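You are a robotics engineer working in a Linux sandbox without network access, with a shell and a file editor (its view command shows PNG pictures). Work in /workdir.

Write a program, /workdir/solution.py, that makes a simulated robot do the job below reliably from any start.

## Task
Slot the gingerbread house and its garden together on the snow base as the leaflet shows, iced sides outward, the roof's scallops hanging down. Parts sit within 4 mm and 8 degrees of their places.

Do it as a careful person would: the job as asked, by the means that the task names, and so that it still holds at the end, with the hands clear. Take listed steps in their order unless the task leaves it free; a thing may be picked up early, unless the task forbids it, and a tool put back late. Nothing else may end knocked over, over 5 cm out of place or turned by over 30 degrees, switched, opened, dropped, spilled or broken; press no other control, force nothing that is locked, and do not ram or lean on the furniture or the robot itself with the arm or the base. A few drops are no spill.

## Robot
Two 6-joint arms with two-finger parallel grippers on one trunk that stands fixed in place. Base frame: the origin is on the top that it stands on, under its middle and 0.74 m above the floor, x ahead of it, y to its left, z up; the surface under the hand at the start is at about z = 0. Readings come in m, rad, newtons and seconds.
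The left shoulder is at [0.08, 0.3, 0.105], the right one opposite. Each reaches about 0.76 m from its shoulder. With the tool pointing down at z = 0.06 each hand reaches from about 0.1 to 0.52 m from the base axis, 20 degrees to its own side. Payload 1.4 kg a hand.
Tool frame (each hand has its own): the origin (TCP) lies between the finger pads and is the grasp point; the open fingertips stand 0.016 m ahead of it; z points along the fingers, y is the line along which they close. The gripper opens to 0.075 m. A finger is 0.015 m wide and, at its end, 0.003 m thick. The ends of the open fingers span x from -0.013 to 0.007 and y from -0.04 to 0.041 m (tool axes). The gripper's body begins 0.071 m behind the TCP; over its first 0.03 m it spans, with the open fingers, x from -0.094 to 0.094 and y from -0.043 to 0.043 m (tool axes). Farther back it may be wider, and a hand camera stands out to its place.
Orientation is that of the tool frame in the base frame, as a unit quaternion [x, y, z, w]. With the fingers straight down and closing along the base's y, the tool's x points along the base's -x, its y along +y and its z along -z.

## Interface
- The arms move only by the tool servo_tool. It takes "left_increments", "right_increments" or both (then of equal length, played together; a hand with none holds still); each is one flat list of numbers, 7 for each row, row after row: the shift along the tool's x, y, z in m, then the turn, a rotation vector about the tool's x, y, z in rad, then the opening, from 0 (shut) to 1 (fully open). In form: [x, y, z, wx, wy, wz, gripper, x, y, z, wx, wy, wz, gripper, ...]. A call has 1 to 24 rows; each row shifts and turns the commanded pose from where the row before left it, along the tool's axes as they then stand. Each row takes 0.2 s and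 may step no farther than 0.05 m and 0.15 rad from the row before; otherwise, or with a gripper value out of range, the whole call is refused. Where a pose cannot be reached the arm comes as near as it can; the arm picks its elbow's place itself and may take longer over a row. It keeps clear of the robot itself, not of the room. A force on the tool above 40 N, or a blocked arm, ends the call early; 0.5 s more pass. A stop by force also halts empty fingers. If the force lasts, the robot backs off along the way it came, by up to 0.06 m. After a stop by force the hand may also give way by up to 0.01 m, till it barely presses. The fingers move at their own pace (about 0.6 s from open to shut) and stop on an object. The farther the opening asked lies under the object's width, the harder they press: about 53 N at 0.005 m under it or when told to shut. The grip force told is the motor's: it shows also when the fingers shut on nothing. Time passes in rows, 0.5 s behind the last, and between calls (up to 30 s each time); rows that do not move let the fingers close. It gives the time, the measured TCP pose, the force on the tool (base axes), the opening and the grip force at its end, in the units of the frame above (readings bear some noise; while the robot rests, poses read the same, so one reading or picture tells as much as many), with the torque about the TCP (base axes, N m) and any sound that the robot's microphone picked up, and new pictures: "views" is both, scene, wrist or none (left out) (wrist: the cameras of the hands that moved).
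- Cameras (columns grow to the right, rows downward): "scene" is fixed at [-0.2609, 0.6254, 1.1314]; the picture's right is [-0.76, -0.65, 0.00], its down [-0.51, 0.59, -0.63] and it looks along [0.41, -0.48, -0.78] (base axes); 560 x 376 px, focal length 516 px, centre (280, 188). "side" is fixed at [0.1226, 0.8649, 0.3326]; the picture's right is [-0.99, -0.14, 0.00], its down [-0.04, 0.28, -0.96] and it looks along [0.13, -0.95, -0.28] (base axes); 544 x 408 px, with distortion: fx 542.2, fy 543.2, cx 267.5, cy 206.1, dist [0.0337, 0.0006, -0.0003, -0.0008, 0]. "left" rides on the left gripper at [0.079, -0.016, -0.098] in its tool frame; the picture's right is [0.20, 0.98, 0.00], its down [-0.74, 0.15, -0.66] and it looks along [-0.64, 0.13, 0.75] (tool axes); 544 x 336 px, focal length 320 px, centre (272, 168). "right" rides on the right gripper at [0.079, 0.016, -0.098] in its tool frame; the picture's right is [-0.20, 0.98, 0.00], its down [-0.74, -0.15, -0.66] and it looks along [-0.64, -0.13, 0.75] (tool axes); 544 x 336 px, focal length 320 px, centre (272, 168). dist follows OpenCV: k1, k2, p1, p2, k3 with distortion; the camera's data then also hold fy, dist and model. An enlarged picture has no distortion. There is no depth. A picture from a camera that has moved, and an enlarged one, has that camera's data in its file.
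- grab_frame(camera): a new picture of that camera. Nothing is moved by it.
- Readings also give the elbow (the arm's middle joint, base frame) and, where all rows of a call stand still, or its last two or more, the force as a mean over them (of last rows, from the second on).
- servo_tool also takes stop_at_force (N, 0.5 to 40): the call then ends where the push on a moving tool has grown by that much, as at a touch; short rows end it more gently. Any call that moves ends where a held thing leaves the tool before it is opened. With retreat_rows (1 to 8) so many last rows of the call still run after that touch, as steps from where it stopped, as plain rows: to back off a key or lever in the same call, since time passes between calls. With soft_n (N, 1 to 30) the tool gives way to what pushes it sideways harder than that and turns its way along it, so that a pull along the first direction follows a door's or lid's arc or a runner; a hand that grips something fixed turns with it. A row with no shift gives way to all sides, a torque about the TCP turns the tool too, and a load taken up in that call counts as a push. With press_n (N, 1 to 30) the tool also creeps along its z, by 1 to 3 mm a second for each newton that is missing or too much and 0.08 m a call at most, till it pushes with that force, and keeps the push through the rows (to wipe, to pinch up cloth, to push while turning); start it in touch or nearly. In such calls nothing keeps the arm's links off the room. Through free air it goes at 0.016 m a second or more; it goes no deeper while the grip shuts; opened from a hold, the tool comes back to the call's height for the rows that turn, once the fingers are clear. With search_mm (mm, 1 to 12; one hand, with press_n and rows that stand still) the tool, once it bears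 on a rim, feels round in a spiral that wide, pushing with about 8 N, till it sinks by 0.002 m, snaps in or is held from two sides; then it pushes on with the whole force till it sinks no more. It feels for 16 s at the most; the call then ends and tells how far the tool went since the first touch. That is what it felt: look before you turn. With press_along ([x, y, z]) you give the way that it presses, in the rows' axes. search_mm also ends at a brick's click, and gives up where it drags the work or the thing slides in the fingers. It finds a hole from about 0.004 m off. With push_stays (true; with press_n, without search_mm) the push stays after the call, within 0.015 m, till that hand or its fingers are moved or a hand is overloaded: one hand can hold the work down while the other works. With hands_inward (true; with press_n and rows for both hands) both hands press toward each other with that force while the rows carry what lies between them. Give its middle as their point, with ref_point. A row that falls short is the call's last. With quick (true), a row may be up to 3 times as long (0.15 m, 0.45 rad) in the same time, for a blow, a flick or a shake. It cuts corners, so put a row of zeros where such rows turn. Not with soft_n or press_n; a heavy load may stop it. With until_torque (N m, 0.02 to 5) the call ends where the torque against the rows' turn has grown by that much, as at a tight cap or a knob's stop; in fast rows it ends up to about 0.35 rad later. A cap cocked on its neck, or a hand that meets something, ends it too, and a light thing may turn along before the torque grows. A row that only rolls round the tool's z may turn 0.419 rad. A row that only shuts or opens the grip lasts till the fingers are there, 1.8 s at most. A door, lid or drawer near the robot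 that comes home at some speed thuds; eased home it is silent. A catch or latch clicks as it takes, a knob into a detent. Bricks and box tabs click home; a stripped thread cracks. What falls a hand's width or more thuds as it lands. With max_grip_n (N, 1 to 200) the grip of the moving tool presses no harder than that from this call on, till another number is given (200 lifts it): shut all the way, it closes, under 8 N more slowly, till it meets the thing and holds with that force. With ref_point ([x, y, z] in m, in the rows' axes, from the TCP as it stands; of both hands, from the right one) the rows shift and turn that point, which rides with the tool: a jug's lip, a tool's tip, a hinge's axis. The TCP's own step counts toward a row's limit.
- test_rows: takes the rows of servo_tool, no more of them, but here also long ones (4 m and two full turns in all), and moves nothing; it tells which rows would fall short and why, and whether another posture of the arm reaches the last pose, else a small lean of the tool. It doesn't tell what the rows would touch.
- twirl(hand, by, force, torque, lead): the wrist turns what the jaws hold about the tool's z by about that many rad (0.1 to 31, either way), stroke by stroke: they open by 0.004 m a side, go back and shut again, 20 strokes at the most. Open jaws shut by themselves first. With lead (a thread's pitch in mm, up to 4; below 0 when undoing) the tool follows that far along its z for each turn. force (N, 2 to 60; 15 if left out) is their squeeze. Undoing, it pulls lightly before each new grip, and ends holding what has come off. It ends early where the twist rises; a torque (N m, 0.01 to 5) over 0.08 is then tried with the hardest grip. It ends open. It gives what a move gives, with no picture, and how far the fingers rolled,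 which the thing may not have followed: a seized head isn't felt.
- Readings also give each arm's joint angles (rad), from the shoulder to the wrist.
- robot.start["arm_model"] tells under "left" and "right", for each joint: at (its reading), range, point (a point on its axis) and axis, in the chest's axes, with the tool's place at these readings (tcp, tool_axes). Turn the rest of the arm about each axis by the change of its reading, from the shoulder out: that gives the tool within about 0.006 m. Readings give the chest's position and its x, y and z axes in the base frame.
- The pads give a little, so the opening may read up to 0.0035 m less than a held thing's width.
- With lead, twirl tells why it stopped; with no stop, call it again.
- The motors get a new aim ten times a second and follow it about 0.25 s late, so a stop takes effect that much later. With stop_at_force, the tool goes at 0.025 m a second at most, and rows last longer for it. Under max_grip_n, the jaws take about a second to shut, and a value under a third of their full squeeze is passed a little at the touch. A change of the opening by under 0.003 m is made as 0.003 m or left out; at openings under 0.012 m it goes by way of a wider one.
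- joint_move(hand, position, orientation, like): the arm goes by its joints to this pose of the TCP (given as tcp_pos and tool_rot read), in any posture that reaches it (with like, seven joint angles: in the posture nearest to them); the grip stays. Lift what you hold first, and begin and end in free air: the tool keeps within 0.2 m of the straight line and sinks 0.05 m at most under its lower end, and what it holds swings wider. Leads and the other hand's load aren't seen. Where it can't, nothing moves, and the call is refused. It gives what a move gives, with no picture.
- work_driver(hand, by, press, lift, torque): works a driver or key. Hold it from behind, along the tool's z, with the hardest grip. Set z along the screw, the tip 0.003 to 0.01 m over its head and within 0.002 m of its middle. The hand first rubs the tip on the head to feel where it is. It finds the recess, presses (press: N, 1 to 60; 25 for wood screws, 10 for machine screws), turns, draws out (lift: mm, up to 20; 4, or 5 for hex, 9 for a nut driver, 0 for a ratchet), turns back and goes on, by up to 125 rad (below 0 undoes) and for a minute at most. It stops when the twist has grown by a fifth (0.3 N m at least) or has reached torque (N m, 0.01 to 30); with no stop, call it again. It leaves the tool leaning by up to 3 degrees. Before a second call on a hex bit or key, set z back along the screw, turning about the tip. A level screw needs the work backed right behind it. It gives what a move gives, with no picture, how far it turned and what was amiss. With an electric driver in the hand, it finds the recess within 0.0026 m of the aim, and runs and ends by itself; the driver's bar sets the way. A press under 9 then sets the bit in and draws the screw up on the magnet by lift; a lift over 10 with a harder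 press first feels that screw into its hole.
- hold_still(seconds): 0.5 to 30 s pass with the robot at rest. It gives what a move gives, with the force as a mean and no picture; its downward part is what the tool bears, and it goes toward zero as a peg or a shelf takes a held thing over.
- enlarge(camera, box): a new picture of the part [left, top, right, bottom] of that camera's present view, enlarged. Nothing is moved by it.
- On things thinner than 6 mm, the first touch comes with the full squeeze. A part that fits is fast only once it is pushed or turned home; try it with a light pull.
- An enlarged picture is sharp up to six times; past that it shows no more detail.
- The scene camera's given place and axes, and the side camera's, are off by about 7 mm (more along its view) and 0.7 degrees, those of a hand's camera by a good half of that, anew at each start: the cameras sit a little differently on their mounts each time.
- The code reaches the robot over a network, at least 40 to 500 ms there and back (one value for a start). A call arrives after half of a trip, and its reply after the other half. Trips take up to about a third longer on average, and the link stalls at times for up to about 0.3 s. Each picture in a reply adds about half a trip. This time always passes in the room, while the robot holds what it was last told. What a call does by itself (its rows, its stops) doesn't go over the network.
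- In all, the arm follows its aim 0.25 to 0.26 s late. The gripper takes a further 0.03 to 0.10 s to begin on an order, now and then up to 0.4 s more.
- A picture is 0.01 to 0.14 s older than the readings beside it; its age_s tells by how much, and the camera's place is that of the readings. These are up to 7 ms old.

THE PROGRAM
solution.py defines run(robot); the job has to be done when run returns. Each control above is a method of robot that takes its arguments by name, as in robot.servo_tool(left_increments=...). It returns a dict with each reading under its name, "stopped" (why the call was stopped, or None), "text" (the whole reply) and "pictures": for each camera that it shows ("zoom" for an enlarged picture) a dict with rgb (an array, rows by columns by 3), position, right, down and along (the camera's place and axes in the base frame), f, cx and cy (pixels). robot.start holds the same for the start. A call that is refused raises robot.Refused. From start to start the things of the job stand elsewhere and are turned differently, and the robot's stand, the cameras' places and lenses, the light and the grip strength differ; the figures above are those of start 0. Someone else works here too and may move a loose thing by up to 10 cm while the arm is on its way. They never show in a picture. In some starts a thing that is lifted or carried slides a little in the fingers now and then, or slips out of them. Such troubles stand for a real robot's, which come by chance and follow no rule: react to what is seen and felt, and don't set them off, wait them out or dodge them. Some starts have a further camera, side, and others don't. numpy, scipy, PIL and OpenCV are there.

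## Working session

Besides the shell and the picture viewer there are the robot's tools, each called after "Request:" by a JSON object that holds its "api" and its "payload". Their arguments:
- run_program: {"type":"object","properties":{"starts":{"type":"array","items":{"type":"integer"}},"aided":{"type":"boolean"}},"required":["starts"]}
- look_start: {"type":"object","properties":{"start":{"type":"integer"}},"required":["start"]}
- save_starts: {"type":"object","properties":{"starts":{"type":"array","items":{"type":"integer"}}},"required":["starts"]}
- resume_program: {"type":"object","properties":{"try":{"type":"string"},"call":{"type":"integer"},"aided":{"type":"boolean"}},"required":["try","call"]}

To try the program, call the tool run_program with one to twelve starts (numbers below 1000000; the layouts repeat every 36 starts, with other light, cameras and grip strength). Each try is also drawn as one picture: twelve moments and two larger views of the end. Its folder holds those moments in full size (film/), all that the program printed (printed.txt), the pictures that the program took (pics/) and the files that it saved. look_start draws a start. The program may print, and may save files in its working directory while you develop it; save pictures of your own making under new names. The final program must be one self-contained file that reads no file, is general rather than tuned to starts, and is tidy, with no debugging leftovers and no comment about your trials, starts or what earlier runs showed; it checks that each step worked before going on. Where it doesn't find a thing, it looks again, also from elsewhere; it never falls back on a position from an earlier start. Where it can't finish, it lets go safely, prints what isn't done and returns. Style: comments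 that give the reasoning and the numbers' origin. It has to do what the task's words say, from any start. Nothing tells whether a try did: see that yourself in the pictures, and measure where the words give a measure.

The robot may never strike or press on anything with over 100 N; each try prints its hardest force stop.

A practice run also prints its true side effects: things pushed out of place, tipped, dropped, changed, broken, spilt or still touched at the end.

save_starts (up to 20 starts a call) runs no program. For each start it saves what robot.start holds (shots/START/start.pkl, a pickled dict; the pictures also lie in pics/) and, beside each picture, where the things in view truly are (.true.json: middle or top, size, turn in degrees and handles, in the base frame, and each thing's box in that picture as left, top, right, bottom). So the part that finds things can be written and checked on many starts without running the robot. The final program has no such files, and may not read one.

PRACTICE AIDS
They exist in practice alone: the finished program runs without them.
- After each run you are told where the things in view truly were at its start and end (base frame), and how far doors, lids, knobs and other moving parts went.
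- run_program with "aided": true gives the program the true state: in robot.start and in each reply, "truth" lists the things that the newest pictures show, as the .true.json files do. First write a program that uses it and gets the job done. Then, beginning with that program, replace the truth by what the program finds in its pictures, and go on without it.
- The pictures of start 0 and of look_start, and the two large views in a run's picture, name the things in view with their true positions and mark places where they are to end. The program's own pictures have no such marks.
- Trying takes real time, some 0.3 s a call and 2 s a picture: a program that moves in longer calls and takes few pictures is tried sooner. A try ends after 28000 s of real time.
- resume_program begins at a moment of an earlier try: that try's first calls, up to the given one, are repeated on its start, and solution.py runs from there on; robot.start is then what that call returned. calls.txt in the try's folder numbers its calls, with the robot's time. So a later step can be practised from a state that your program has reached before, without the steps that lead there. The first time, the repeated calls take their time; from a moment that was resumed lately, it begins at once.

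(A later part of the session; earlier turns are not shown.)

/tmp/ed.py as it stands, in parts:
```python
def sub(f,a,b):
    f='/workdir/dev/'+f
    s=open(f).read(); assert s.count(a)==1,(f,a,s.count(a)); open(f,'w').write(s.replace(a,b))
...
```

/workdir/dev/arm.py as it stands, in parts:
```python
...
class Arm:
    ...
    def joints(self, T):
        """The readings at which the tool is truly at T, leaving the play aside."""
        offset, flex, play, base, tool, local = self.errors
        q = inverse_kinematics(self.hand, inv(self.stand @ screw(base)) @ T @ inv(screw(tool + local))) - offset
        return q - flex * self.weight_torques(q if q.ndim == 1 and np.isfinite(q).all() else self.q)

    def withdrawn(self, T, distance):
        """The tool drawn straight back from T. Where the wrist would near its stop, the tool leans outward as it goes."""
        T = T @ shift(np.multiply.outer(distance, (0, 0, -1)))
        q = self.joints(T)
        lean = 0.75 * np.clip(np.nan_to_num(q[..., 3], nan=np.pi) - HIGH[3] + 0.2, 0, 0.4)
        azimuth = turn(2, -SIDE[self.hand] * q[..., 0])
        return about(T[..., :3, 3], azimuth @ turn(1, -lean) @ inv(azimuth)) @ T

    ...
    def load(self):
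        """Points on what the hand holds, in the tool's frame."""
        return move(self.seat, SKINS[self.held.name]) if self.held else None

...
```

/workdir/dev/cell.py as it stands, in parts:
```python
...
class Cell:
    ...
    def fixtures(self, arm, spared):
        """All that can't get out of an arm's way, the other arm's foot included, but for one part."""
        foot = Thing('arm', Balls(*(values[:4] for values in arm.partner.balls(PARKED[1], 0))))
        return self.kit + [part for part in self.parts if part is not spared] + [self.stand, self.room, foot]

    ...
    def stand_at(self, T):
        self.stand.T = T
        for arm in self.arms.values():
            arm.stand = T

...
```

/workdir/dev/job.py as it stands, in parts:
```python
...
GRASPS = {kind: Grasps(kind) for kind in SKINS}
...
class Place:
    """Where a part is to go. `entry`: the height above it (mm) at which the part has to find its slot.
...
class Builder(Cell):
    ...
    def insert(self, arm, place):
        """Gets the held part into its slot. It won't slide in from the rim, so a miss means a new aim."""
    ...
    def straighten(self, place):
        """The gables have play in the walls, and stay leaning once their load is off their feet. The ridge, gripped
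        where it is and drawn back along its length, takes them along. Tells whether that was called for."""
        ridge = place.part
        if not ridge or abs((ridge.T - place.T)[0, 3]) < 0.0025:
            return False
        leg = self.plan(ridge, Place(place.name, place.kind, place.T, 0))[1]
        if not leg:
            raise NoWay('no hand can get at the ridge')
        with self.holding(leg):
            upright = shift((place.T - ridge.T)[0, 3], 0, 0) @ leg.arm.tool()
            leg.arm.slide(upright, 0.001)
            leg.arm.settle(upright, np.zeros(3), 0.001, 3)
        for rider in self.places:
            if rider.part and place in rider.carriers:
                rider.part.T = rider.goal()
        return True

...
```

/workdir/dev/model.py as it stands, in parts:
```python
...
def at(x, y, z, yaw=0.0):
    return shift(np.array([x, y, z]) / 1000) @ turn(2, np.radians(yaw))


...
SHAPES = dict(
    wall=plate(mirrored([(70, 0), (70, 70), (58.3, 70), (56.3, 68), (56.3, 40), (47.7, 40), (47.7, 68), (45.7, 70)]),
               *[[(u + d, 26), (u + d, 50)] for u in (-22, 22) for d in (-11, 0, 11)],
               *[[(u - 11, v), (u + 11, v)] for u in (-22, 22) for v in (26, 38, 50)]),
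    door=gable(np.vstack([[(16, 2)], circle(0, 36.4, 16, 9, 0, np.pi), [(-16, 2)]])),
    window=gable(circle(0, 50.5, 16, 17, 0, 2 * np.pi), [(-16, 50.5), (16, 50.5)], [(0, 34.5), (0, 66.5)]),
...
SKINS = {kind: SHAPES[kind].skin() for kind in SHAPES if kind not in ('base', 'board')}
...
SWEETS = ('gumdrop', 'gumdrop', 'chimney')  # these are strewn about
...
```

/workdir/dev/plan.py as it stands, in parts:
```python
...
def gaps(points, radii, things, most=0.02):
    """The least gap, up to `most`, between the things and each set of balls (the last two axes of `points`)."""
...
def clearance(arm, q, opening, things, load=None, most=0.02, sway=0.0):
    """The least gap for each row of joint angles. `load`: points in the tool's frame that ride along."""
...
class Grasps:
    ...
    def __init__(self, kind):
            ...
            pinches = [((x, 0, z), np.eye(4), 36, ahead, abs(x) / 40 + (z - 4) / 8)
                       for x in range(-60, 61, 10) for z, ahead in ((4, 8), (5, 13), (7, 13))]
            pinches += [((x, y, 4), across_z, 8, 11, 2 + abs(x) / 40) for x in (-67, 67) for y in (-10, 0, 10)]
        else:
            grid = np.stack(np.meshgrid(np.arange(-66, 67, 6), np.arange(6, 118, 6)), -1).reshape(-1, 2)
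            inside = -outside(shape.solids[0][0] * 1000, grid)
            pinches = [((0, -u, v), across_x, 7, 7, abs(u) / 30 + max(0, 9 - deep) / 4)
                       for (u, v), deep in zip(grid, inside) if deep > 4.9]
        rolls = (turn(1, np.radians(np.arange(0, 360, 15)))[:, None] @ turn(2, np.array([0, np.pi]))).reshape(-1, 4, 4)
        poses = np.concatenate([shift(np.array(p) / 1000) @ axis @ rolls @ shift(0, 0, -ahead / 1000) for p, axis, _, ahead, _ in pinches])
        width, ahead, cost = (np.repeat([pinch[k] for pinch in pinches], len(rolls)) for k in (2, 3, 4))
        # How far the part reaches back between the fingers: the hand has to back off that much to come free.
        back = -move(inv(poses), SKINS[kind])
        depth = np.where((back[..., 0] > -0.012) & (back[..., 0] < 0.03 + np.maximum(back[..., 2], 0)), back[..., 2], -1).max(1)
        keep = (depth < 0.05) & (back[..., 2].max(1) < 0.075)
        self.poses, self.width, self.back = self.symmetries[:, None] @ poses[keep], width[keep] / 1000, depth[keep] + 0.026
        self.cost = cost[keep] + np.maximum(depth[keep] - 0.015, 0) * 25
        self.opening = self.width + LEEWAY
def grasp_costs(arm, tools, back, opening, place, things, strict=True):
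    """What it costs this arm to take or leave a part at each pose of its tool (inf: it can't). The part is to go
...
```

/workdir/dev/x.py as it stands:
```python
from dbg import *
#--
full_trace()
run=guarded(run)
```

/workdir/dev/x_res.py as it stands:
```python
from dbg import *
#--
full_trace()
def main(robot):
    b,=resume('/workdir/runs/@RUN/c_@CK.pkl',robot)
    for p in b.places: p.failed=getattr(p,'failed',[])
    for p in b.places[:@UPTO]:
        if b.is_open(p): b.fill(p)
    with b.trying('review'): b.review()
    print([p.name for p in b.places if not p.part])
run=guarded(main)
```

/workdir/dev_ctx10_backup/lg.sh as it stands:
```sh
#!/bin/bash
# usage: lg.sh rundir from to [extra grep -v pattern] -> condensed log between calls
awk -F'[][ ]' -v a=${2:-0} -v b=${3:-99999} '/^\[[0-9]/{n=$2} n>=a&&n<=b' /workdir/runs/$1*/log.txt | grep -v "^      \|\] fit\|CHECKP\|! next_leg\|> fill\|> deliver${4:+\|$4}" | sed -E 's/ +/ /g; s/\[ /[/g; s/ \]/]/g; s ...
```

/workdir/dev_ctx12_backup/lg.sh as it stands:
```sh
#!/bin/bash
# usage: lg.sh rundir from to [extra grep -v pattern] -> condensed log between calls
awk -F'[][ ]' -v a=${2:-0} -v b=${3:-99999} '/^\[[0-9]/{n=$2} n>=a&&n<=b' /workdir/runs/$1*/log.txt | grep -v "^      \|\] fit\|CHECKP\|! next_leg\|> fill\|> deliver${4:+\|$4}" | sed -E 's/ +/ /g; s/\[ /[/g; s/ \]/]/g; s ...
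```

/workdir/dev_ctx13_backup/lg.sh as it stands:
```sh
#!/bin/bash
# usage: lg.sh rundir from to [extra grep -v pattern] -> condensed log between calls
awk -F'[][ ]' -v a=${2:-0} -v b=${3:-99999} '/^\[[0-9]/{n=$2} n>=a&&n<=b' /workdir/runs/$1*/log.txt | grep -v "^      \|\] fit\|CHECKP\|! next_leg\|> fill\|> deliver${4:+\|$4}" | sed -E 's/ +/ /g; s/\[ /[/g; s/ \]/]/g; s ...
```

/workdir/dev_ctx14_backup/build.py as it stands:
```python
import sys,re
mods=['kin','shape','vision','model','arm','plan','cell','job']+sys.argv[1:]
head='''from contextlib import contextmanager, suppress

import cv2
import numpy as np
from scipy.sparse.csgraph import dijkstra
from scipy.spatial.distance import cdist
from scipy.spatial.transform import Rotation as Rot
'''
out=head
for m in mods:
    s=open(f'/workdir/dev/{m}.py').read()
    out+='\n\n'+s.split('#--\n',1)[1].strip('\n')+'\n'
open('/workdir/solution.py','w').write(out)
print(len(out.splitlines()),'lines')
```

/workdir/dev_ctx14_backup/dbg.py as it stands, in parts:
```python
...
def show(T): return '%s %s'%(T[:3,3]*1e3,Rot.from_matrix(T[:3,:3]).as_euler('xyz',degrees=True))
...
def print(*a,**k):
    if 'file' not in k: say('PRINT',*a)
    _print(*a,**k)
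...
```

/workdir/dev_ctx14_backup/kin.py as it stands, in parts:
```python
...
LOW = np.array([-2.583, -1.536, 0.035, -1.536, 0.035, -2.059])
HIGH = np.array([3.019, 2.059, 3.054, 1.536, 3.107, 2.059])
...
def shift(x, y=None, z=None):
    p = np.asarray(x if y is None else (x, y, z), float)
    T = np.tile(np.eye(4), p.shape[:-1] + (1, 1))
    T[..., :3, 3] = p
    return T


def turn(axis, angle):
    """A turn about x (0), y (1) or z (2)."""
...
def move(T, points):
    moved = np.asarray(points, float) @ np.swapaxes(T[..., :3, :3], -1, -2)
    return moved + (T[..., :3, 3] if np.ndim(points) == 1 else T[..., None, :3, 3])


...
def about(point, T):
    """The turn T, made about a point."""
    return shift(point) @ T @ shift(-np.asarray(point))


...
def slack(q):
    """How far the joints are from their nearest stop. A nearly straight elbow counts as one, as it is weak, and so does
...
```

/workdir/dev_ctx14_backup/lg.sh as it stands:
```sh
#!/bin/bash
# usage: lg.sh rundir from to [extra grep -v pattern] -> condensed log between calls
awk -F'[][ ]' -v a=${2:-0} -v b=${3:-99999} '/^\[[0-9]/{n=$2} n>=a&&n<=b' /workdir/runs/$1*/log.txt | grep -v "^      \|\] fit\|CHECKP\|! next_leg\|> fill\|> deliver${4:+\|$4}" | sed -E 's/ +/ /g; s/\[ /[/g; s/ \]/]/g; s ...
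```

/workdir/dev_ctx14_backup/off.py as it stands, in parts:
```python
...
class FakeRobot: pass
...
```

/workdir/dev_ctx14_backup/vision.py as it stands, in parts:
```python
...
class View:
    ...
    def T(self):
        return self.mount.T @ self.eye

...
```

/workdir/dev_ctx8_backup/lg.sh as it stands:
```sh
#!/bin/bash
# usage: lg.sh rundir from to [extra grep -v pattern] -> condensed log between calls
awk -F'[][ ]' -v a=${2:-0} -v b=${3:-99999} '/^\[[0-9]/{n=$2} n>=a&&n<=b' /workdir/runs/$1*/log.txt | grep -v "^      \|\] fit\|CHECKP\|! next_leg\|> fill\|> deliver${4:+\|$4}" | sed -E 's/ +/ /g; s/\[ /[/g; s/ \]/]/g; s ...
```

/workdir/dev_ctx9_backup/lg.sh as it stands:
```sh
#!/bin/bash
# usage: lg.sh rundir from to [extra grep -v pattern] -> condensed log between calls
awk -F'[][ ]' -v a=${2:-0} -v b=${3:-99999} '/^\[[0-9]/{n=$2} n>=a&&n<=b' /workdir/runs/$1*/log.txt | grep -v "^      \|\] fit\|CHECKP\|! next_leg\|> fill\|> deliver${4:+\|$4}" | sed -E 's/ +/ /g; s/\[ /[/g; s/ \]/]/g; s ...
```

View /workdir/runs/064_start0/film.png

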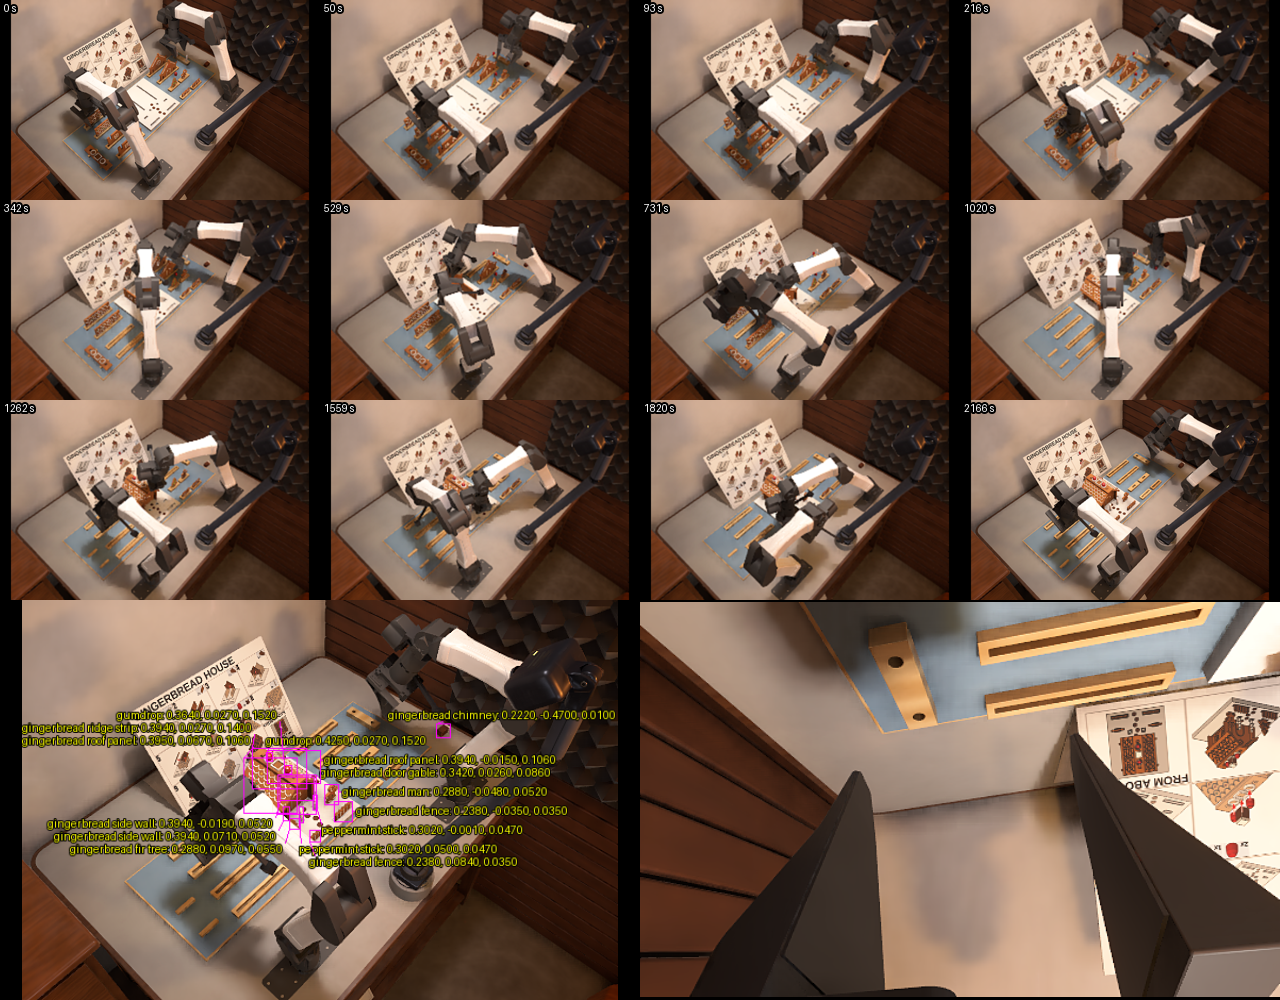

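```bash
cd /workdir; cat /tmp/h7.py | head -40; cat dev/off.py; cat dev/kin.py | sed -n 60,115p
```

```text
import sys,warnings;sys.path.insert(0,'/workdir/dev');warnings.simplefilter('ignore')
from off import *
def go(b,place,N=4):
    s=''
    for n in range(N):
        t=time.time();leg=b.next_leg(place)
        if not leg: return s+' NONE %.0fs'%(time.time()-t)
        a=leg.arm;T=leg.part.T@leg.grasp
        g=clearance(a,a.joints(T)[None],leg.opening,b.fixtures(a,leg.part),most=0.02)[0]
        s+=' | %s w%.0f tilt%.0f gap %.1f %.0fs'%(a.hand[0],leg.width*1e3,np.degrees(np.arccos(-T[2,2])),g*1e3,time.time()-t);leg.part.T=leg.place.goal()
        if leg.place is place: return s
    return s+' LOOP'
for kind,k in (('gumdrop',7),('chimney',9)):
  for x,y,yaw in eval(sys.argv[1]):
    n,(b,)=load('/workdir/runs/061_start18/c_07.pkl',FakeRobot())
    for p in b.places: p.failed=[]
    if len(sys.argv)>2: b.stand_at(shift(*eval(sys.argv[2]),0))
    b.parts=[p for p in b.parts if p.name not in SWEETS];b.lost=[]
    off=5 if kind=='gumdrop' else 13
    p=Thing(kind,SHAPES[kind],at(x,y,SHAPES[kind].high[0]*1000,yaw)@shift(off/1000,0,0)@turn(1,np.pi/2));b.parts.append(p)
    print(kind,x,y,yaw,go(b,b.places[k]),flush=True)
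# offline helper: a fake robot from a saved start
from dbg import *
class FakeRobot: pass
def fake(s):
    r=FakeRobot();r.start=pickle.load(open(f'/workdir/shots/{s}/start.pkl','rb'))
    c=Builder(r);c.locate(r.start['pictures']);return c
import dbg
from v import sheet
def refit(d,n):
    c,views,a,k=load(f'/workdir/runs/{d}/f{n:03d}.pkl',FakeRobot())
    return c,views,a,k
def wire(view,things,box,scale,only=None):
    """crop with thin model edges"""
    x0,y0,x1,y1=box
    im=cv2.resize(np.ascontiguousarray(view.rgb[y0:y1,x0:x1,::-1]),None,fx=scale,fy=scale,interpolation=cv2.INTER_CUBIC)
    pts,al,ow=Probes.edge_points(view,things,.35,[])
    px,z=view.project(pts);ok=(px>(x0,y0)).all(1)&(px<(x1,y1)).all(1)&(z>.02);px=px[ok];z=z[ok]
    dep=Caster(view,things).cast(px[:,None]+np.array([[.03,.02],[-.03,-.02],[.02,-.03],[-.02,.03]]))[1].max(1)
    for q in px[dep>z-.0012]: cv2.circle(im,tuple(np.rint(((q-(x0,y0)+.5)*scale-.5)*16).astype(int)),10,(0,255,0),-1,cv2.LINE_AA,4)
    return im
    R = T[:3, :3]
    return np.block([[R, np.cross(T[:3, 3], R.T).T], [np.zeros((3, 3)), R]])


def about(point, T):
    """The turn T, made about a point."""
    return shift(point) @ T @ shift(-np.asarray(point))


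def between(A, B, count):
    """Poses after A up to B, on a straight line and turning evenly."""
    step = twist(inv(A) @ B)
    return np.array([A @ screw(step * k / count) for k in range(1, count + 1)])


def links(hand, q):
    """The frames of the six joints and of the tool, in the robot's frame."""
    s, q = SIDE[hand], np.moveaxis(np.asarray(q, float), -1, 0)
    frames = [shift(0.06, 0.3 * s, 0.105) @ turn(2, -s * q[0])]
    for step in (shift(0.02, 0, 0) @ turn(1, q[1]), shift(0, 0, UPPER_ARM) @ turn(1, q[2] - np.pi / 2),
                 shift(FOREARM) @ turn(1, q[3] - np.pi / 2), shift(0, 0, -WRIST) @ turn(0, s * (q[4] - np.pi / 2)),
                 turn(2, s * q[5]), shift(HAND) @ DOWN):
        frames.append(frames[-1] @ step)
    return np.stack(frames, -3)


def joint_axes(hand, frames):
    s = SIDE[hand]
    return frames[range(6), :3, (2, 1, 1, 1, 0, 2)] * np.array([-s, 1, 1, 1, s, s])[:, None]


def inverse_kinematics(hand, T):
    """Joint angles for tool poses in the robot's frame, with the elbow up; nan where the arm is too short."""
    s, R = SIDE[hand], (T @ DOWN)[..., :3, :3]
    wrist = T[..., :3, 3] - R @ HAND - (0.06, 0.3 * s, 0.105)
    azimuth = np.arctan2(wrist[..., 1], wrist[..., 0])
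    M = turn(2, -azimuth)[..., :3, :3] @ R
    pitch, roll = np.arctan2(M[..., 0, 2], M[..., 2, 2]), np.arctan2(M[..., 1, 0], M[..., 1, 1])
    out = np.hypot(wrist[..., 0], wrist[..., 1]) - 0.02 + WRIST * np.sin(pitch)
    up = wrist[..., 2] + WRIST * np.cos(pitch)
    reach = np.hypot(out, up)
    cosine = (reach ** 2 + UPPER_ARM ** 2 - FOREARM @ FOREARM) / (2 * reach * UPPER_ARM)
    q2 = np.arctan2(out, up) - np.arccos(np.where(np.abs(cosine) <= 1, cosine, np.nan))
    q3 = np.arctan2(FOREARM[2], FOREARM[0]) + np.pi / 2 - q2 - np.arctan2(up - UPPER_ARM * np.cos(q2), out - UPPER_ARM * np.sin(q2))
    return np.stack([-s * azimuth, q2, q3, pitch + np.pi - q2 - q3,
                     np.pi / 2 - s * np.arcsin(np.clip(M[..., 1, 2], -1, 1)), s * roll], -1)


def slack(q):
    """How far the joints are from their nearest stop. A nearly straight elbow counts as one, as it is weak, and so does
    a wrist over the arm's foot, where a small step of the tool would swing the whole arm round."""
    forearm = q[..., 1] + q[..., 2] - np.pi / 2
    out = (0.02 + UPPER_ARM * np.sin(q[..., 1]) + FOREARM[0] * np.cos(forearm) + FOREARM[2] * np.sin(forearm)
           + WRIST * np.cos(forearm + q[..., 3]))
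    room = np.min([np.minimum(q - LOW, HIGH - q).min(-1), q[..., 2] - 0.55, 5 * (out - 0.04)], 0)
    return np.nan_to_num(room, nan=-1.0)
```

```bash
cd /workdir; ls runs/064_start3 | grep -v "^f[0-9]\|^c_" | head -20; for d in runs/061_start1[347] runs/064_start*; do echo $d $(grep -E "polish [0-9]+ (ridge|chimney)" $d/log.txt | tail -2 | sed -E 's/.*polish [0-9]+ //; s/ +/ /g; s/\] \[.*/]/'); done
```

```text
calls.pkl
calls.txt
film
film.png
log.txt
pics
printed.txt
solution.py
runs/061_start13 ridge 0.76 x1 [394.8 25.8 133. ] chimney 0.72 x2 [394.3 25.8 140.8]
runs/061_start14 ridge 0.81 x1 [393.9 24.8 133.3] chimney 0.88 x1 [394.6 24.5 140.9]
runs/061_start17 ridge 0.71 x1 [395.9 24.8 133.3] chimney 0.67 x1 [395.8 25.4 141.4]
runs/064_start0 ridge 0.78 x1 [394.3 26.1 133.2] ridge 0.72 x1 [394.4 26.1 133.2]
runs/064_start13 ridge 0.71 x1 [394.7 25.5 133.1] chimney 0.66 x1 [395.5 25.6 141. ]
runs/064_start15 ridge 0.65 x1 [394.5 25.4 133.1] chimney 0.79 x1 [394.2 25.4 141.3]
runs/064_start18 ridge 0.63 x1 [396.1 25.9 133. ] chimney 0.76 x1 [396.1 26.2 140.6]
runs/064_start19 ridge 0.70 x1 [392.9 24.9 132.9] chimney 0.59 x1 [392.5 24.5 140.4]
runs/064_start3 ridge 0.51 x2 [396.9 25. 133.1] chimney 0.52 x2 [396.4 25.3 141.1]
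```

```bash
cd /workdir; cat > /tmp/k1.py <<'E'
import sys,warnings;sys.path.insert(0,'/workdir/dev');warnings.simplefilter('ignore')
from off import *
n,(b,)=load('/workdir/runs/064_start0/c_09.pkl',FakeRobot())
p=[p for p in b.parts if p.name=='chimney'][0];print(show(p.T),move(p.T,p.shape.middle))
g=GRASPS['chimney'];arm=b.arms['right'];print(LOW,HIGH)
tools=(p.T@g.poses);S=tools.shape[:2];back=np.broadcast_to(g.back,S).ravel();op=np.broadcast_to(g.opening,S).ravel();tools=tools.reshape(-1,4,4)
q=arm.joints(np.array([tools,arm.withdrawn(tools,back),shift(0,0,.014)@tools]))
sl=slack(q);ok=(sl.min(0)>0)&(tools[:,2,2]<0.1)
print(ok.sum())
things=b.fixtures(arm,p)
rows=[]
for k in ok.nonzero()[0]:
    gp=[clearance(arm,q[0,k][None],op[k],[t],most=.03)[0] for t in (b.room,b.kit[1])]
    gw=clearance(arm,q[1,k][None],op[k],[b.room],most=.03)[0]
    rows.append((min(*gp,gw),k,gp,gw))
for m,k,gp,gw in sorted(rows,key=lambda r:-r[0])[:14]: print(k,'w%.0f'%(op[k]*1e3-14),'z',tools[k,:3,2]*10,'x',tools[k,:3,0]*10,'gaps',np.array([*gp,gw])*1e3,'slack',sl[:,k]*100,'q',q[0,k]*10)
E
python3 /tmp/k1.py; ls runs/064_start0/pics | sed -n 1,3p; grep -n "polish.*chimney" runs/064_start0/log.txt | head
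```

```text
[ 222.7 -451.8    9.8] [ -10.    89.7 -104.3] [ 0.2 -0.5  0. ]
[-2.6 -1.5  0.  -1.5  0.  -2.1] [3.  2.1 3.1 1.5 3.1 2.1]
316
955 w20 z [-0.5 -7.1 -7. ] x [ 0.5  7.  -7.1] gaps [ 3.1 -3.6 30. ] slack [39.4 49.6 43.8] q [-4.8 -4.1 26.6  4.3 23.2 10.5]
246 w20 z [-0.5 -7.1 -7. ] x [ 0.5  7.  -7.1] gaps [ 3.1 -3.6 30. ] slack [39.4 49.6 43.8] q [-4.8 -4.1 26.6  4.3 23.2 10.5]
150 w20 z [-0.5 -7.1 -7. ] x [ 0.5  7.  -7.1] gaps [ 3.3 -3.6 28. ] slack [39.5 48.8 43.9] q [-4.4 -4.1 26.6  4.6 23.3 10.9]
859 w20 z [-0.5 -7.1 -7. ] x [ 0.5  7.  -7.1] gaps [ 3.3 -3.6 28. ] slack [39.5 48.8 43.9] q [-4.4 -4.1 26.6  4.6 23.3 10.9]
763 w20 z [-0.5 -7.1 -7. ] x [ 0.5  7.  -7.1] gaps [ 3.3 -3.6 25. ] slack [39.7 48.  44.1] q [-4.1 -4.1 26.6  5.  23.4 11.3]
54 w20 z [-0.5 -7.1 -7. ] x [ 0.5  7.  -7.1] gaps [ 3.3 -3.6 25. ] slack [39.7 48.  44.1] q [-4.1 -4.1 26.6  5.  23.4 11.3]
198 w20 z [-0.5 -7.1 -7. ] x [ 0.5  7.  -7.1] gaps [-0.5 -7.1 30. ] slack [38.3 49.6 42.7] q [-5.  -3.9 26.7  3.9 23.1 10.2]
907 w20 z [-0.5 -7.1 -7. ] x [ 0.5  7.  -7.1] gaps [-0.5 -7.1 30. ] slack [38.3 49.6 42.7] q [-5.  -3.9 26.7  3.9 23.1 10.2]
811 w20 z [-0.5 -7.1 -7. ] x [ 0.5  7.  -7.1] gaps [ 0.  -7.1 28. ] slack [38.4 48.8 42.7] q [-4.6 -4.  26.7  4.3 23.2 10.6]
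102 w20 z [-0.5 -7.1 -7. ] x [ 0.5  7.  -7.1] gaps [ 0.  -7.1 28. ] slack [38.4 48.8 42.7] q [-4.6 -4.  26.7  4.3 23.2 10.6]
715 w20 z [-0.5 -7.1 -7. ] x [ 0.5  7.  -7.1] gaps [ 0.  -7.1 25. ] slack [38.5 48.  42.9] q [-4.3 -4.  26.7  4.6 23.4 11. ]
6 w20 z [-0.5 -7.1 -7. ] x [ 0.5  7.  -7.1] gaps [ 0.  -7.1 25. ] slack [38.5 48.  42.9] q [-4.3 -4.  26.7  4.6 23.4 11. ]
295 w36 z [-7.1  0.5 -7.1] x [-7.   0.6  7.1] gaps [-9.3 30.  -3.1] slack [15.  13.9 10.7] q [-5.3  7.1 17.  13.9 19.3 -3.1]
667 w36 z [-7.1  0.5 -7.1] x [-7.   0.6  7.1] gaps [-9.3 30.  -3.1] slack [15.  13.9 10.7] q [-5.3  7.1 17.  13.9 19.3 -3.1]
000_left.json
000_left.png
000_right.json
33:[61 192] polish 21 chimney 0.00 x2 [ 141.  -387.8    0. ] [  0.    0.  -82.6]
41:[71 249] polish 25 chimney 0.68 x1 [ 291.1 -402.7    9.9] [  5.8  89.8 -87.1]
608:[784 1671] polish 127 chimney 0.78 x1 [ 222.7 -451.8    9.8] [ -10.    89.7 -104.3]
```

```bash
cd /workdir; grep -h -c "" /dev/null; for d in runs/0[4-6]*; do n=$(grep -c "=====" $d/log.txt 2>/dev/null); m=$(grep -E "approach Lost|approach Stopped.*moved" $d/log.txt 2>/dev/null | sed -E 's/^\[([0-9]+) [0-9]+\] +! approach/\1/' | head -3 | tr '\n' ' '); [ "${n:-0}" -gt 6 ] && echo "$(basename $d) $n $m"; done | cut -c1-150 | head -60
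```

```text
0
050_start0 16 450 Lost ['roof'] 
050_start16 28 905 Lost ['chimney'] 1153 Lost ['tree'] 1578 Lost ['fence'] 
050_start2 19 
051_start0 11 
051_start1 18 
051_start16 19 
051_start2 18 848 Lost ['fence'] 
051_start4 16 
051_start5 16 671 Lost ['gumdrop'] 746 Stopped ['the part has moved'] 
054_start0 22 
054_start1 16 441 Stopped ['the part has moved']  
054_start16 16 
054_start6 18 
054_start7 16 
058_start10 16 745 Lost ['gumdrop']  
058_start11 16 
058_start12 16 
058_start13 16 
058_start3 8 
058_start8 16 
061_start13 16 
061_start14 17 605 Lost ['gumdrop']  
061_start15 19 
061_start17 16 530 Lost ['gumdrop']  
061_start18 11 
061_start3 19 759 Lost ['chimney']  
064_start0 19 771 Lost ['chimney']  
064_start13 16 
064_start15 16 
064_start18 16 
064_start19 16 
064_start3 16 
```

```bash
cd /workdir; cat /tmp/mc.py | head -50; ls shots; python3 - <<'E'
import json,glob
for s in range(0,50):
    f=glob.glob(f'/workdir/shots/{s}/**/*scene.true.json',recursive=True)
    if f:
        t=json.load(open(f[0]));t=t if isinstance(t,list) else t.get('things',t)
        w=[x for x in t if 'ridge' in x['name']]
        print(s,[(x['name'][-7:-3],[round(v*1000) for v in x['middle']]) for x in t if 'chimney' in x['name'] or 'gumdrop' in x['name']],w and w[0]['middle'][:2])
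E
```

```text
import sys,warnings; sys.path.insert(0,'/workdir/dev'); warnings.simplefilter('ignore')
from off import *
r=FakeRobot();r.start=pickle.load(open('/workdir/shots/0/start.pkl','rb'))
for seed in range(int(sys.argv[1]),int(sys.argv[2])):
    rng=np.random.default_rng(seed)
    c=Builder(r);st=[(0,0),(0,-.05),(.05,.1)][seed%3];c.stand_at(shift(*st,0));c.lost=[]
    for arm in c.arms.values():
        arm.q=PARKED[0].copy();arm.errors=arm.GUESS+arm.DOUBT*rng.standard_normal((6,6))*np.c_[[.9,.5,.5,.4,.5,0]]
    c.parts+= [Thing('chimney',SHAPES['chimney'],at(300,-300,9,rng.uniform(0,90))),Thing('gumdrop',SHAPES['gumdrop'],at(371,-233,9)),Thing('gumdrop',SHAPES['gumdrop'],at(430,-290,9))]
    p0=Builder.plan;LAST=[]
    def plan(*a,**k):
        x=p0(c,*a,**k);LAST.append((x[0],len(a)>3 and not a[3]));return x
    c.plan=plan;out=[];t0=time.time()
    for place in c.places:
        s=''
        for n in range(3):
            del LAST[:];t=time.time();leg=c.next_leg(place)
            if not leg: s+='NONE';break
            if n==0: s+='%.1f'%min(x[0] for x in LAST)+'!'*any(x[1] for x in LAST)
            s+=leg.arm.hand[0]+('(%ds)'%(time.time()-t) if time.time()-t>10 else '');leg.part.T=leg.place.goal()
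            if leg.place is place: place.part=leg.part;place.seen=leg.part.T;break
        out.append(s)
    print(seed,st,' '.join(out),'%.0fs'%(time.time()-t0),flush=True)
0
1
10
11
12
13
14
15
16
17
18
19
2
3
36
37
38
4
45
5
6
7
8Traceback (most recent call last):
  File "<stdin>", line 7, in <module>
KeyError: 'middle'
```

```bash
cd /workdir; for d in 050_start0 050_start16 051_start2 051_start5 054_start1 058_start10 061_start14 061_start17 061_start3; do echo "== $d"; grep -E "next_leg|approach Lost|has moved|> find" runs/$d/log.txt | grep -B1 -A1 -E "approach Lost|approach Stopped" | sed -E 's/ +/ /g; s/ ->.*//; s/EMPTY//' | cut -c1-110 | head -4; done
```

```text
== 050_start0
[444 895] > next_leg (0) left roof  right [310. 250. 12.] [0. 0. 0.]
[450 906] ! approach Lost ['roof']
[478 959] > find (28) roof [336.3 593.5 3.9] [-126.3 -90. 0. ] True
== 050_start16
[901 1544] > next_leg (0) chimney  right [ 449.3 -519.9 0. ] [ 0. 0. -109.2]
[905 1550] ! approach Lost ['chimney']
[952 1651] > find (47) chimney [ 399.1 -524.4 0. ] [ 0. 0. -35.4] True
--
== 051_start2
[845 1662] > next_leg (0) left fence  right [ 240. -245. 12.] [0. 0. 0.]
[848 1667] ! approach Lost ['fence']
[899 1807] > find (51) fence [ 240. -245. 12.] [0. 0. 0.] False
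== 051_start5
[664 1266] > next_leg (0) front gumdrop  right [ 293.2 -240.4 8.2] [-0.1 -0.1 15.5]
[671 1279] ! approach Lost ['gumdrop']
[684 1299] > find (13) gumdrop [ 293.3 -240.1 7.7] [-0.2 -0.2 22.6] True
--
== 054_start1
[435 945] > next_leg (0) left roof  right [240. 250. 12.] [0. 0. 0.]
[441 955] ! approach Stopped ['the part has moved'] 
[441 955] PRINT left roof: the part has moved
== 058_start10
[742 1702] > next_leg (0) back gumdrop  left [ 279.2 -199.6 8.9] [-0. 0. 45.]
[745 1710] ! approach Lost ['gumdrop'] 
[762 1742] > find (17) gumdrop [ 262.4 -259. 8.6] [ 0.1 0. 58.1] True
== 061_start14
[596 1340] > next_leg (0) back gumdrop  right [ 281.9 -368.7 9.2] [-0.1 -0.1 1.3]
[605 1365] ! approach Lost ['gumdrop'] 
[617 1389] > find (12) gumdrop [ 333.1 -324.2 9.1] [ -0. -0.1 -74.9] True
== 061_start17
[523 1199] > next_leg (0) back gumdrop  left [ 361.3 -136. 8.4] [-0. 0. 18.8]
[530 1221] ! approach Lost ['gumdrop'] 
[547 1261] > find (17) gumdrop [ 360.4 -204.4 8.9] [-0. -0. 60.3] True
== 061_start3
[752 1750] > next_leg (0) chimney  right [ 367.9 -223.1 8.6] [ 0.1 -0.1 -26.2]
[759 1764] ! approach Lost ['chimney'] 
[771 1785] > find (12) chimney [ 355.4 -261.3 9.1] [-0. -0.5 69.2] True
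```

```bash
cd /workdir; cat > /tmp/k2.py <<'E'
import sys,warnings;sys.path.insert(0,'/workdir/dev');warnings.simplefilter('ignore')
from off import *
n,(b,)=load('/workdir/runs/064_start0/c_08.pkl',FakeRobot())
b.parts=[p for p in b.parts if p.name not in SWEETS]
kind=sys.argv[1];g=GRASPS[kind];sh=SHAPES[kind]
rng=np.random.default_rng(0)
def sample(moved):
    while True:
        e=rng.integers(4)
        if e<2: x,y,yaw=rng.uniform(230,490),-421,90
        elif e==2: x,y,yaw=182,rng.uniform(-380,-130),0
        else: x,y,yaw=527,rng.uniform(-380,-260),0
        yaw+=rng.normal()*10+180*(e==2)*1+180*(e<2)
        if moved:
            a=rng.uniform(0,6.3);r=rng.uniform(40,100);x+=r*np.cos(a);y+=r*np.sin(a);yaw+=rng.uniform(-25,25)
        T=at(x,y,sh.high[0]*1000,yaw)@turn(1,np.pi/2)@shift(-sh.middle)
        if y>-482 and gaps(move(T,SKINS[kind])+(0,0,.001),np.zeros(1),[b.kit[1]])>0.003 and (x<540 or y<-330): return T,x,y,yaw
res=[]
for moved in (0,1):
  for i in range(int(sys.argv[2])):
    st=[(0,0),(0,0),(0,0),(0,-.05),(.05,.1)][i%5];b.stand_at(shift(*st,0))
    T,x,y,yaw=sample(moved);arm=b.arms['right'];pl=Place('origin',kind,T,0);fx=b.fixtures(arm,None)
    tools=T@g.poses;mid=move(tools,np.array([0,0,.009]))
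    def ok(t): return np.isfinite(grasp_costs(arm,t,g.back,g.opening,pl,fx,False)).any()
    base=ok(tools)
    fine=lambda t:t@about((0,0,.009),turn(1,np.radians(7.5)))
    sk=lambda a:about(mid,turn(2,a))@tools if 0 else shift(mid)@turn(2,a)@shift(-mid)@tools
    r=[base,base or ok(fine(tools)),base or ok(sk(.35)) or ok(sk(-.35))]
    r.append(r[1] or r[2] or ok(fine(sk(.35))) or ok(fine(sk(-.35))))
    r.append(r[3] or ok(sk(.7)) or ok(sk(-.7)))
    res.append((moved,*r))
    if not base: print(moved,st,'%.0f %.0f %.0f'%(x,y,yaw),[int(v) for v in r],flush=True)
res=np.array(res,float)
for m in (0,1): print(m,res[res[:,0]==m,1:].mean(0)*100)
E
time timeout 500 python3 /tmp/k2.py chimney 60 | tail -45
```

```text
0 (0, 0) 527 -260 -9 [0, 1, 1, 1, 1]
0 (0, 0) 182 -300 193 [0, 0, 1, 1, 1]
0 (0, 0) 182 -296 183 [0, 1, 1, 1, 1]
0 (0.05, 0.1) 182 -141 198 [0, 0, 0, 0, 0]
0 (0, 0) 527 -289 20 [0, 1, 1, 1, 1]
1 (0.05, 0.1) 94 -130 176 [0, 0, 0, 0, 0]
1 (0, 0) 119 -288 184 [0, 0, 0, 0, 0]
1 (0.05, 0.1) 185 -231 179 [0, 0, 0, 0, 0]
1 (0, 0) 165 -306 199 [0, 0, 1, 1, 1]
1 (0, -0.05) 539 -213 -21 [0, 0, 0, 0, 0]
1 (0, 0) 123 -356 164 [0, 0, 0, 0, 0]
1 (0, -0.05) 238 -459 275 [0, 1, 1, 1, 1]
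1 (0, 0) 124 -355 180 [0, 0, 0, 0, 0]
1 (0, 0) 139 -356 163 [0, 0, 0, 0, 0]
1 (0, -0.05) 138 -311 190 [0, 0, 0, 0, 0]
1 (0, 0) 244 -468 251 [0, 1, 1, 1, 1]
1 (0, 0) 150 -349 181 [0, 0, 0, 0, 0]
1 (0, 0) 217 -465 265 [0, 1, 1, 1, 1]
1 (0, 0) 144 -316 190 [0, 0, 0, 0, 0]
1 (0, 0) 139 -267 171 [0, 0, 0, 0, 0]
1 (0.05, 0.1) 134 -205 176 [0, 0, 0, 0, 0]
0 [91.7 96.7 98.3 98.3 98.3]
1 [73.3 78.3 80.  80.  80. ]
real	0m15.879s
user	0m25.321s
sys	0m0.341s
```

```bash
cd /workdir; sed -i 's/x,y,yaw=rng.uniform(230,490),-421,90/x,y,yaw=rng.uniform(230,490),-421+12*(kind=="gumdrop"),90/; s/x,y,yaw=182,/x,y,yaw=182+12*(kind=="gumdrop"),/; s/x,y,yaw=527,/x,y,yaw=527-7*(kind=="gumdrop"),/; s/yaw+=rng.normal()\*10+/yaw+=90*(kind=="gumdrop")*rng.integers(2)+rng.normal()*10+/' /tmp/k2.py; time timeout 500 python3 /tmp/k2.py gumdrop 50 | tail -25; dev/lg.sh 064_start18 693 800 | head -60
```

```text
1 (0, 0) 149 -302 168 [0, 0, 0, 0, 0]
1 (0, -0.05) 276 -466 263 [0, 1, 1, 1, 1]
1 (0, 0) 146 -284 201 [0, 0, 0, 0, 0]
1 (0, -0.05) 188 -375 367 [0, 1, 1, 1, 1]
1 (0, -0.05) 150 -395 175 [0, 0, 1, 1, 1]
0 [100. 100. 100. 100. 100.]
1 [90. 94. 96. 96. 96.]
693 > inspect (3) right tcp [431.8 0.7 176.3] [-176.7 -44.9 102.1] open 31.3 F0.0 
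693 ===== front gumdrop
703 > spot (0) gumdrop 0.56 [187.1 -352.9 8.5] [-18.9 90. 0.]
709 > spot (0) gumdrop 0.70 [187.7 -353.3 8.5] [-19.9 90. 0.]
709 polish 124 gumdrop 0.47 x2 [187.3 -353.6 8.5] [3.7 90. 19.6]
709 > find (16) gumdrop [187.3 -353.6 8.5] [3.7 90. 19.6] True
709 > next_leg (16) front gumdrop right [187.3 -353.6 8.5] [3.7 90. 19.6] -> rest [320.4 -340. 17.6] [-180. 90. 0.] grasp [-17.5 0. 10.3] [90. 0. 90.]
713 > likeness (0) gumdrop [186.2 -353.9 8.5] [8.3 90. 24.6] 0.44
713 settle (0) [-0.8 -0. -1.2 -9.2 -2.6 -2.3] (0.002, 3)
713 > approach (4) right tcp [195.8 -350.2 42.] [-179.5 -0.2 106.1] open 35.5 F0.1 
718 settle (3) [0.6 -0.8 0.4 3. 2.4 0.3] (0.0012,)
720 REPLY stopped in row 3 (right hand): the held thing left the tool; the commanded pose is now the measured one []
721 ! pinch Stopped ['stopped in row 3 (right hand): the held thing left the tool; the commanded pose is now the measured one'] 
721 ! take Stopped ['stopped in row 3 (right hand): the held thing left the tool; the commanded pose is now the measured one'] 
723 PRINT front gumdrop: stopped in row 3 (right hand): the held thing left the tool; the commanded pose is now the measured one
723 > next_leg (0) front gumdrop right [186. -353.9 8.5] [6.2 90. 21.5] -> rest [320.4 -340. 17.6] [-180. 90. 0.] grasp [-17.5 0. 10.3] [90. 0. 90.] w
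728 settle (1) [-1.1 0.9 -1. -3.1 -2.5 1.5] (0.002, 3)
728 > approach (5) right tcp [195.6 -350.2 41.8] [-179.9 -0.1 105.1] open 35.5 F0.1 
732 settle (2) [-0.6 0.7 -0.2 -3.1 -3.8 -0.6] (0.0012,)
734 > pinch (2) right tcp [196.2 -351.1 26.1] [-179.9 -0.1 104.1] open 21.2 F4.3 4.30
734 > take (6) right tcp [196.2 -351.1 26.1] [-179.9 -0.1 104.1] open 21.2 F4.3 
735 > lift (1) right tcp [196.4 -350.9 39.8] [180. -0.2 104.] open 21.2 F4.8 
744 > look (3) r tips [-1.5 0.1 12.5 -1.5 0.1 12.5] rot [0.4 0.3 -0.4] F3.5 f[-0.4 -0.2 0.] 0.27
749 > look (3) r tips [-1.6 0.1 12.6 -1.6 0.1 12.6] rot [0.4 0.3 -0.4] F4.3 f[0.9 -0.8 1.3] 0.20
754 > look (3) r tips [-3.1 1.4 11.3 -3.1 1.4 11.3] rot [1.1 0.6 -0.4] F4.0 f[0.1 0. 0.5] 0.47
754 > bring (19) r tips [-3.1 1.4 11.3 -3.1 1.4 11.3] rot [1.1 0.6 -0.4] F4.0 f[0.1 0. 0.5] 
756 settle (1) [0.3 0.6 0.1 -0.2 1.9 -0.2] (0.002, 3)
760 > look (3) r tips [0.7 0.3 6.9 0.7 0.3 6.9] rot [0.2 -0. -0.] F3.9 f[0.2 0.2 -1.3] 0.46
769 > look (3) r tips [2.5 -0. 7.3 2.5 -0. 7.3] rot [0.1 -0.4 -0.1] F4.2 f[0.3 -0.6 -1.] 0.42
770 > dip (1) r tips [-0.6 -0.1 -1.8 -0.6 -0.1 -1.8] rot [0.1 1.7 -0.1] F4.2 f[-1.7 -0.7 1.3] 
773 > look (3) r tips [-0.6 -0.1 -1.8 -0.6 -0.1 -1.8] rot [0.1 1.7 -0.1] F4.2 f[-1.7 -0.7 1.3] 0.30
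773 > insert (19) r tips [-0.6 -0.1 -1.8 -0.6 -0.1 -1.8] rot [0.1 1.7 -0.1] F4.2 f[-1.7 -0.7 1.3] True
775 > next_leg (0) front gumdrop right [320.4 -340. 17.6] [-180. 90. 0.] -> front gumdrop [364. 25. 141.3] [0. 0. 0.] grasp [-9.2 0. 21.2] [180. -45. 
784 settle (1) [0.7 1.7 -0.5 -11.2 4.9 -7.8] (0.002, 3)
784 > approach (9) right tcp [279.2 -341.8 42.4] [-179.8 45.2 -179.1] open 31.3 F0.1 
791 settle (5) [0.8 0. 0.2 -0.2 3. 1.5] (0.0012,)
793 > pinch (2) right tcp [294.7 -340.2 26.7] [180. 45. -176.2] open 17.6 F6.8 6.80
793 > take (9) right tcp [294.7 -340.2 26.7] [180. 45. -176.2] open 17.6 F6.8 
794 > lift (1) right tcp [294.1 -340. 39.] [179.8 44.8 -176.4] open 17.6 F6.9 
real	0m37.057s
user	1m7.369s
sys	0m0.948s
```

```bash
cd /workdir/dev; python3 - <<'E'
import sys; sys.path.insert(0,'/tmp')
from ed import *
sub('plan.py',"""        rolls = (turn(1, np.radians(np.arange(0, 360, 15)))[:, None] @ turn(2, np.array([0, np.pi]))).reshape(-1, 4, 4)
""","""        # The chimney has few pinches and may lie in a tight spot, so it gets finer steps.
        rolls = turn(1, np.radians(np.arange(0, 360, 5 if kind == 'chimney' else 15)))
        rolls = (rolls[:, None] @ turn(2, np.array([0, np.pi]))).reshape(-1, 4, 4)
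""")
sub('job.py',"abs((ridge.T - place.T)[0, 3]) < 0.0025:","abs((ridge.T - place.T)[0, 3]) < 0.0015:  # the rest of the 4 mm is for the sweets' play")
E
timeout 300 python3 /tmp/k2.py chimney 60 | tail -2; grep CHECKP ../runs/064_start0/log.txt | tail -1
sed 's/@RUN/064_start0/; s/@CK/09/; s/@UPTO/16/' x_res.py > x.py; python3 build.py dbg x
```

```text
0 [ 98.3  98.3 100.  100.  100. ]
1 [76.7 81.7 83.3 83.3 85. ]
[1162 2490] CHECKPOINT 09 call 1162
2341 lines
```

Request:
{"api": "resume_program", "payload": {"try": "064_start0", "call": 1162}}

```text
start 0: the program ran to its end; ended at 2283 s after 107 calls; force stops 0; side effects: none; picture: runs/065_start0/film.png
truly, at the start (base frame, m): gingerbread side wall middle [0.24, 0.25, 0.047], turned -90.0 degrees; gingerbread side wall middle [0.31, 0.25, 0.047], turned -90.0 degrees; gingerbread door gable middle [0.4, -0.2, 0.071], turned -90.0 degrees; gingerbread window gable middle [0.475, -0.2, 0.071], turned -90.0 degrees; gingerbread roof panel middle [0.39, 0.25, 0.045], turned -90.0 degrees; gingerbread roof panel middle [0.465, 0.25, 0.045], turned -90.0 degrees; gingerbread ridge strip middle [0.3, 0.392, 0.026], turned -90.0 degrees; gingerbread chimney middle [0.29, -0.421, 0.01], turned -2.0 degrees; gumdrop middle [0.371, -0.233, 0.02], turned -55.0 degrees; peppermint stick middle [0.385, -0.345, 0.042], turned -90.0 degrees; gingerbread fence middle [0.24, -0.155, 0.03], turned -90.0 degrees; gumdrop middle [0.486, -0.354, 0.02], turned -74.0 degrees; peppermint stick middle [0.455, -0.345, 0.042], turned -90.0 degrees; gingerbread fence middle [0.24, -0.245, 0.03], turned -90.0 degrees; gingerbread fir tree middle [0.32, -0.155, 0.05], turned -90.0 degrees; gingerbread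 man middle [0.32, -0.24, 0.047], turned -90.0 degrees
truly, at the end (base frame, m): gingerbread side wall middle [0.394, -0.019, 0.052], turned 0.0 degrees; gingerbread side wall middle [0.394, 0.071, 0.052], turned -180.0 degrees; gingerbread door gable middle [0.342, 0.026, 0.086], turned -90.0 degrees; gingerbread window gable middle [0.446, 0.026, 0.086], turned 90.0 degrees; gingerbread roof panel middle [0.395, 0.067, 0.106], turned -180.0 degrees; gingerbread roof panel middle [0.394, -0.015, 0.106], turned 0.0 degrees; gingerbread ridge strip middle [0.394, 0.027, 0.14], turned -90.0 degrees; gingerbread chimney middle [0.394, 0.027, 0.159], turned -180.0 degrees; gumdrop middle [0.425, 0.027, 0.152], turned 118.0 degrees; peppermint stick middle [0.302, 0.05, 0.047], turned -15.0 degrees; gingerbread fence middle [0.238, -0.035, 0.035], turned -90.0 degrees; gumdrop middle [0.364, 0.027, 0.152], turned -74.0 degrees; peppermint stick middle [0.302, -0.001, 0.047], turned 169.0 degrees; gingerbread fence middle [0.238, 0.084, 0.035], turned -90.0 degrees; gingerbread fir tree middle [0.288, 0.097, 0.055], turned -90.0 degrees; gingerbread man middle [0.288, -0.048, 0.052], turned -90.0 degrees
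[]
```

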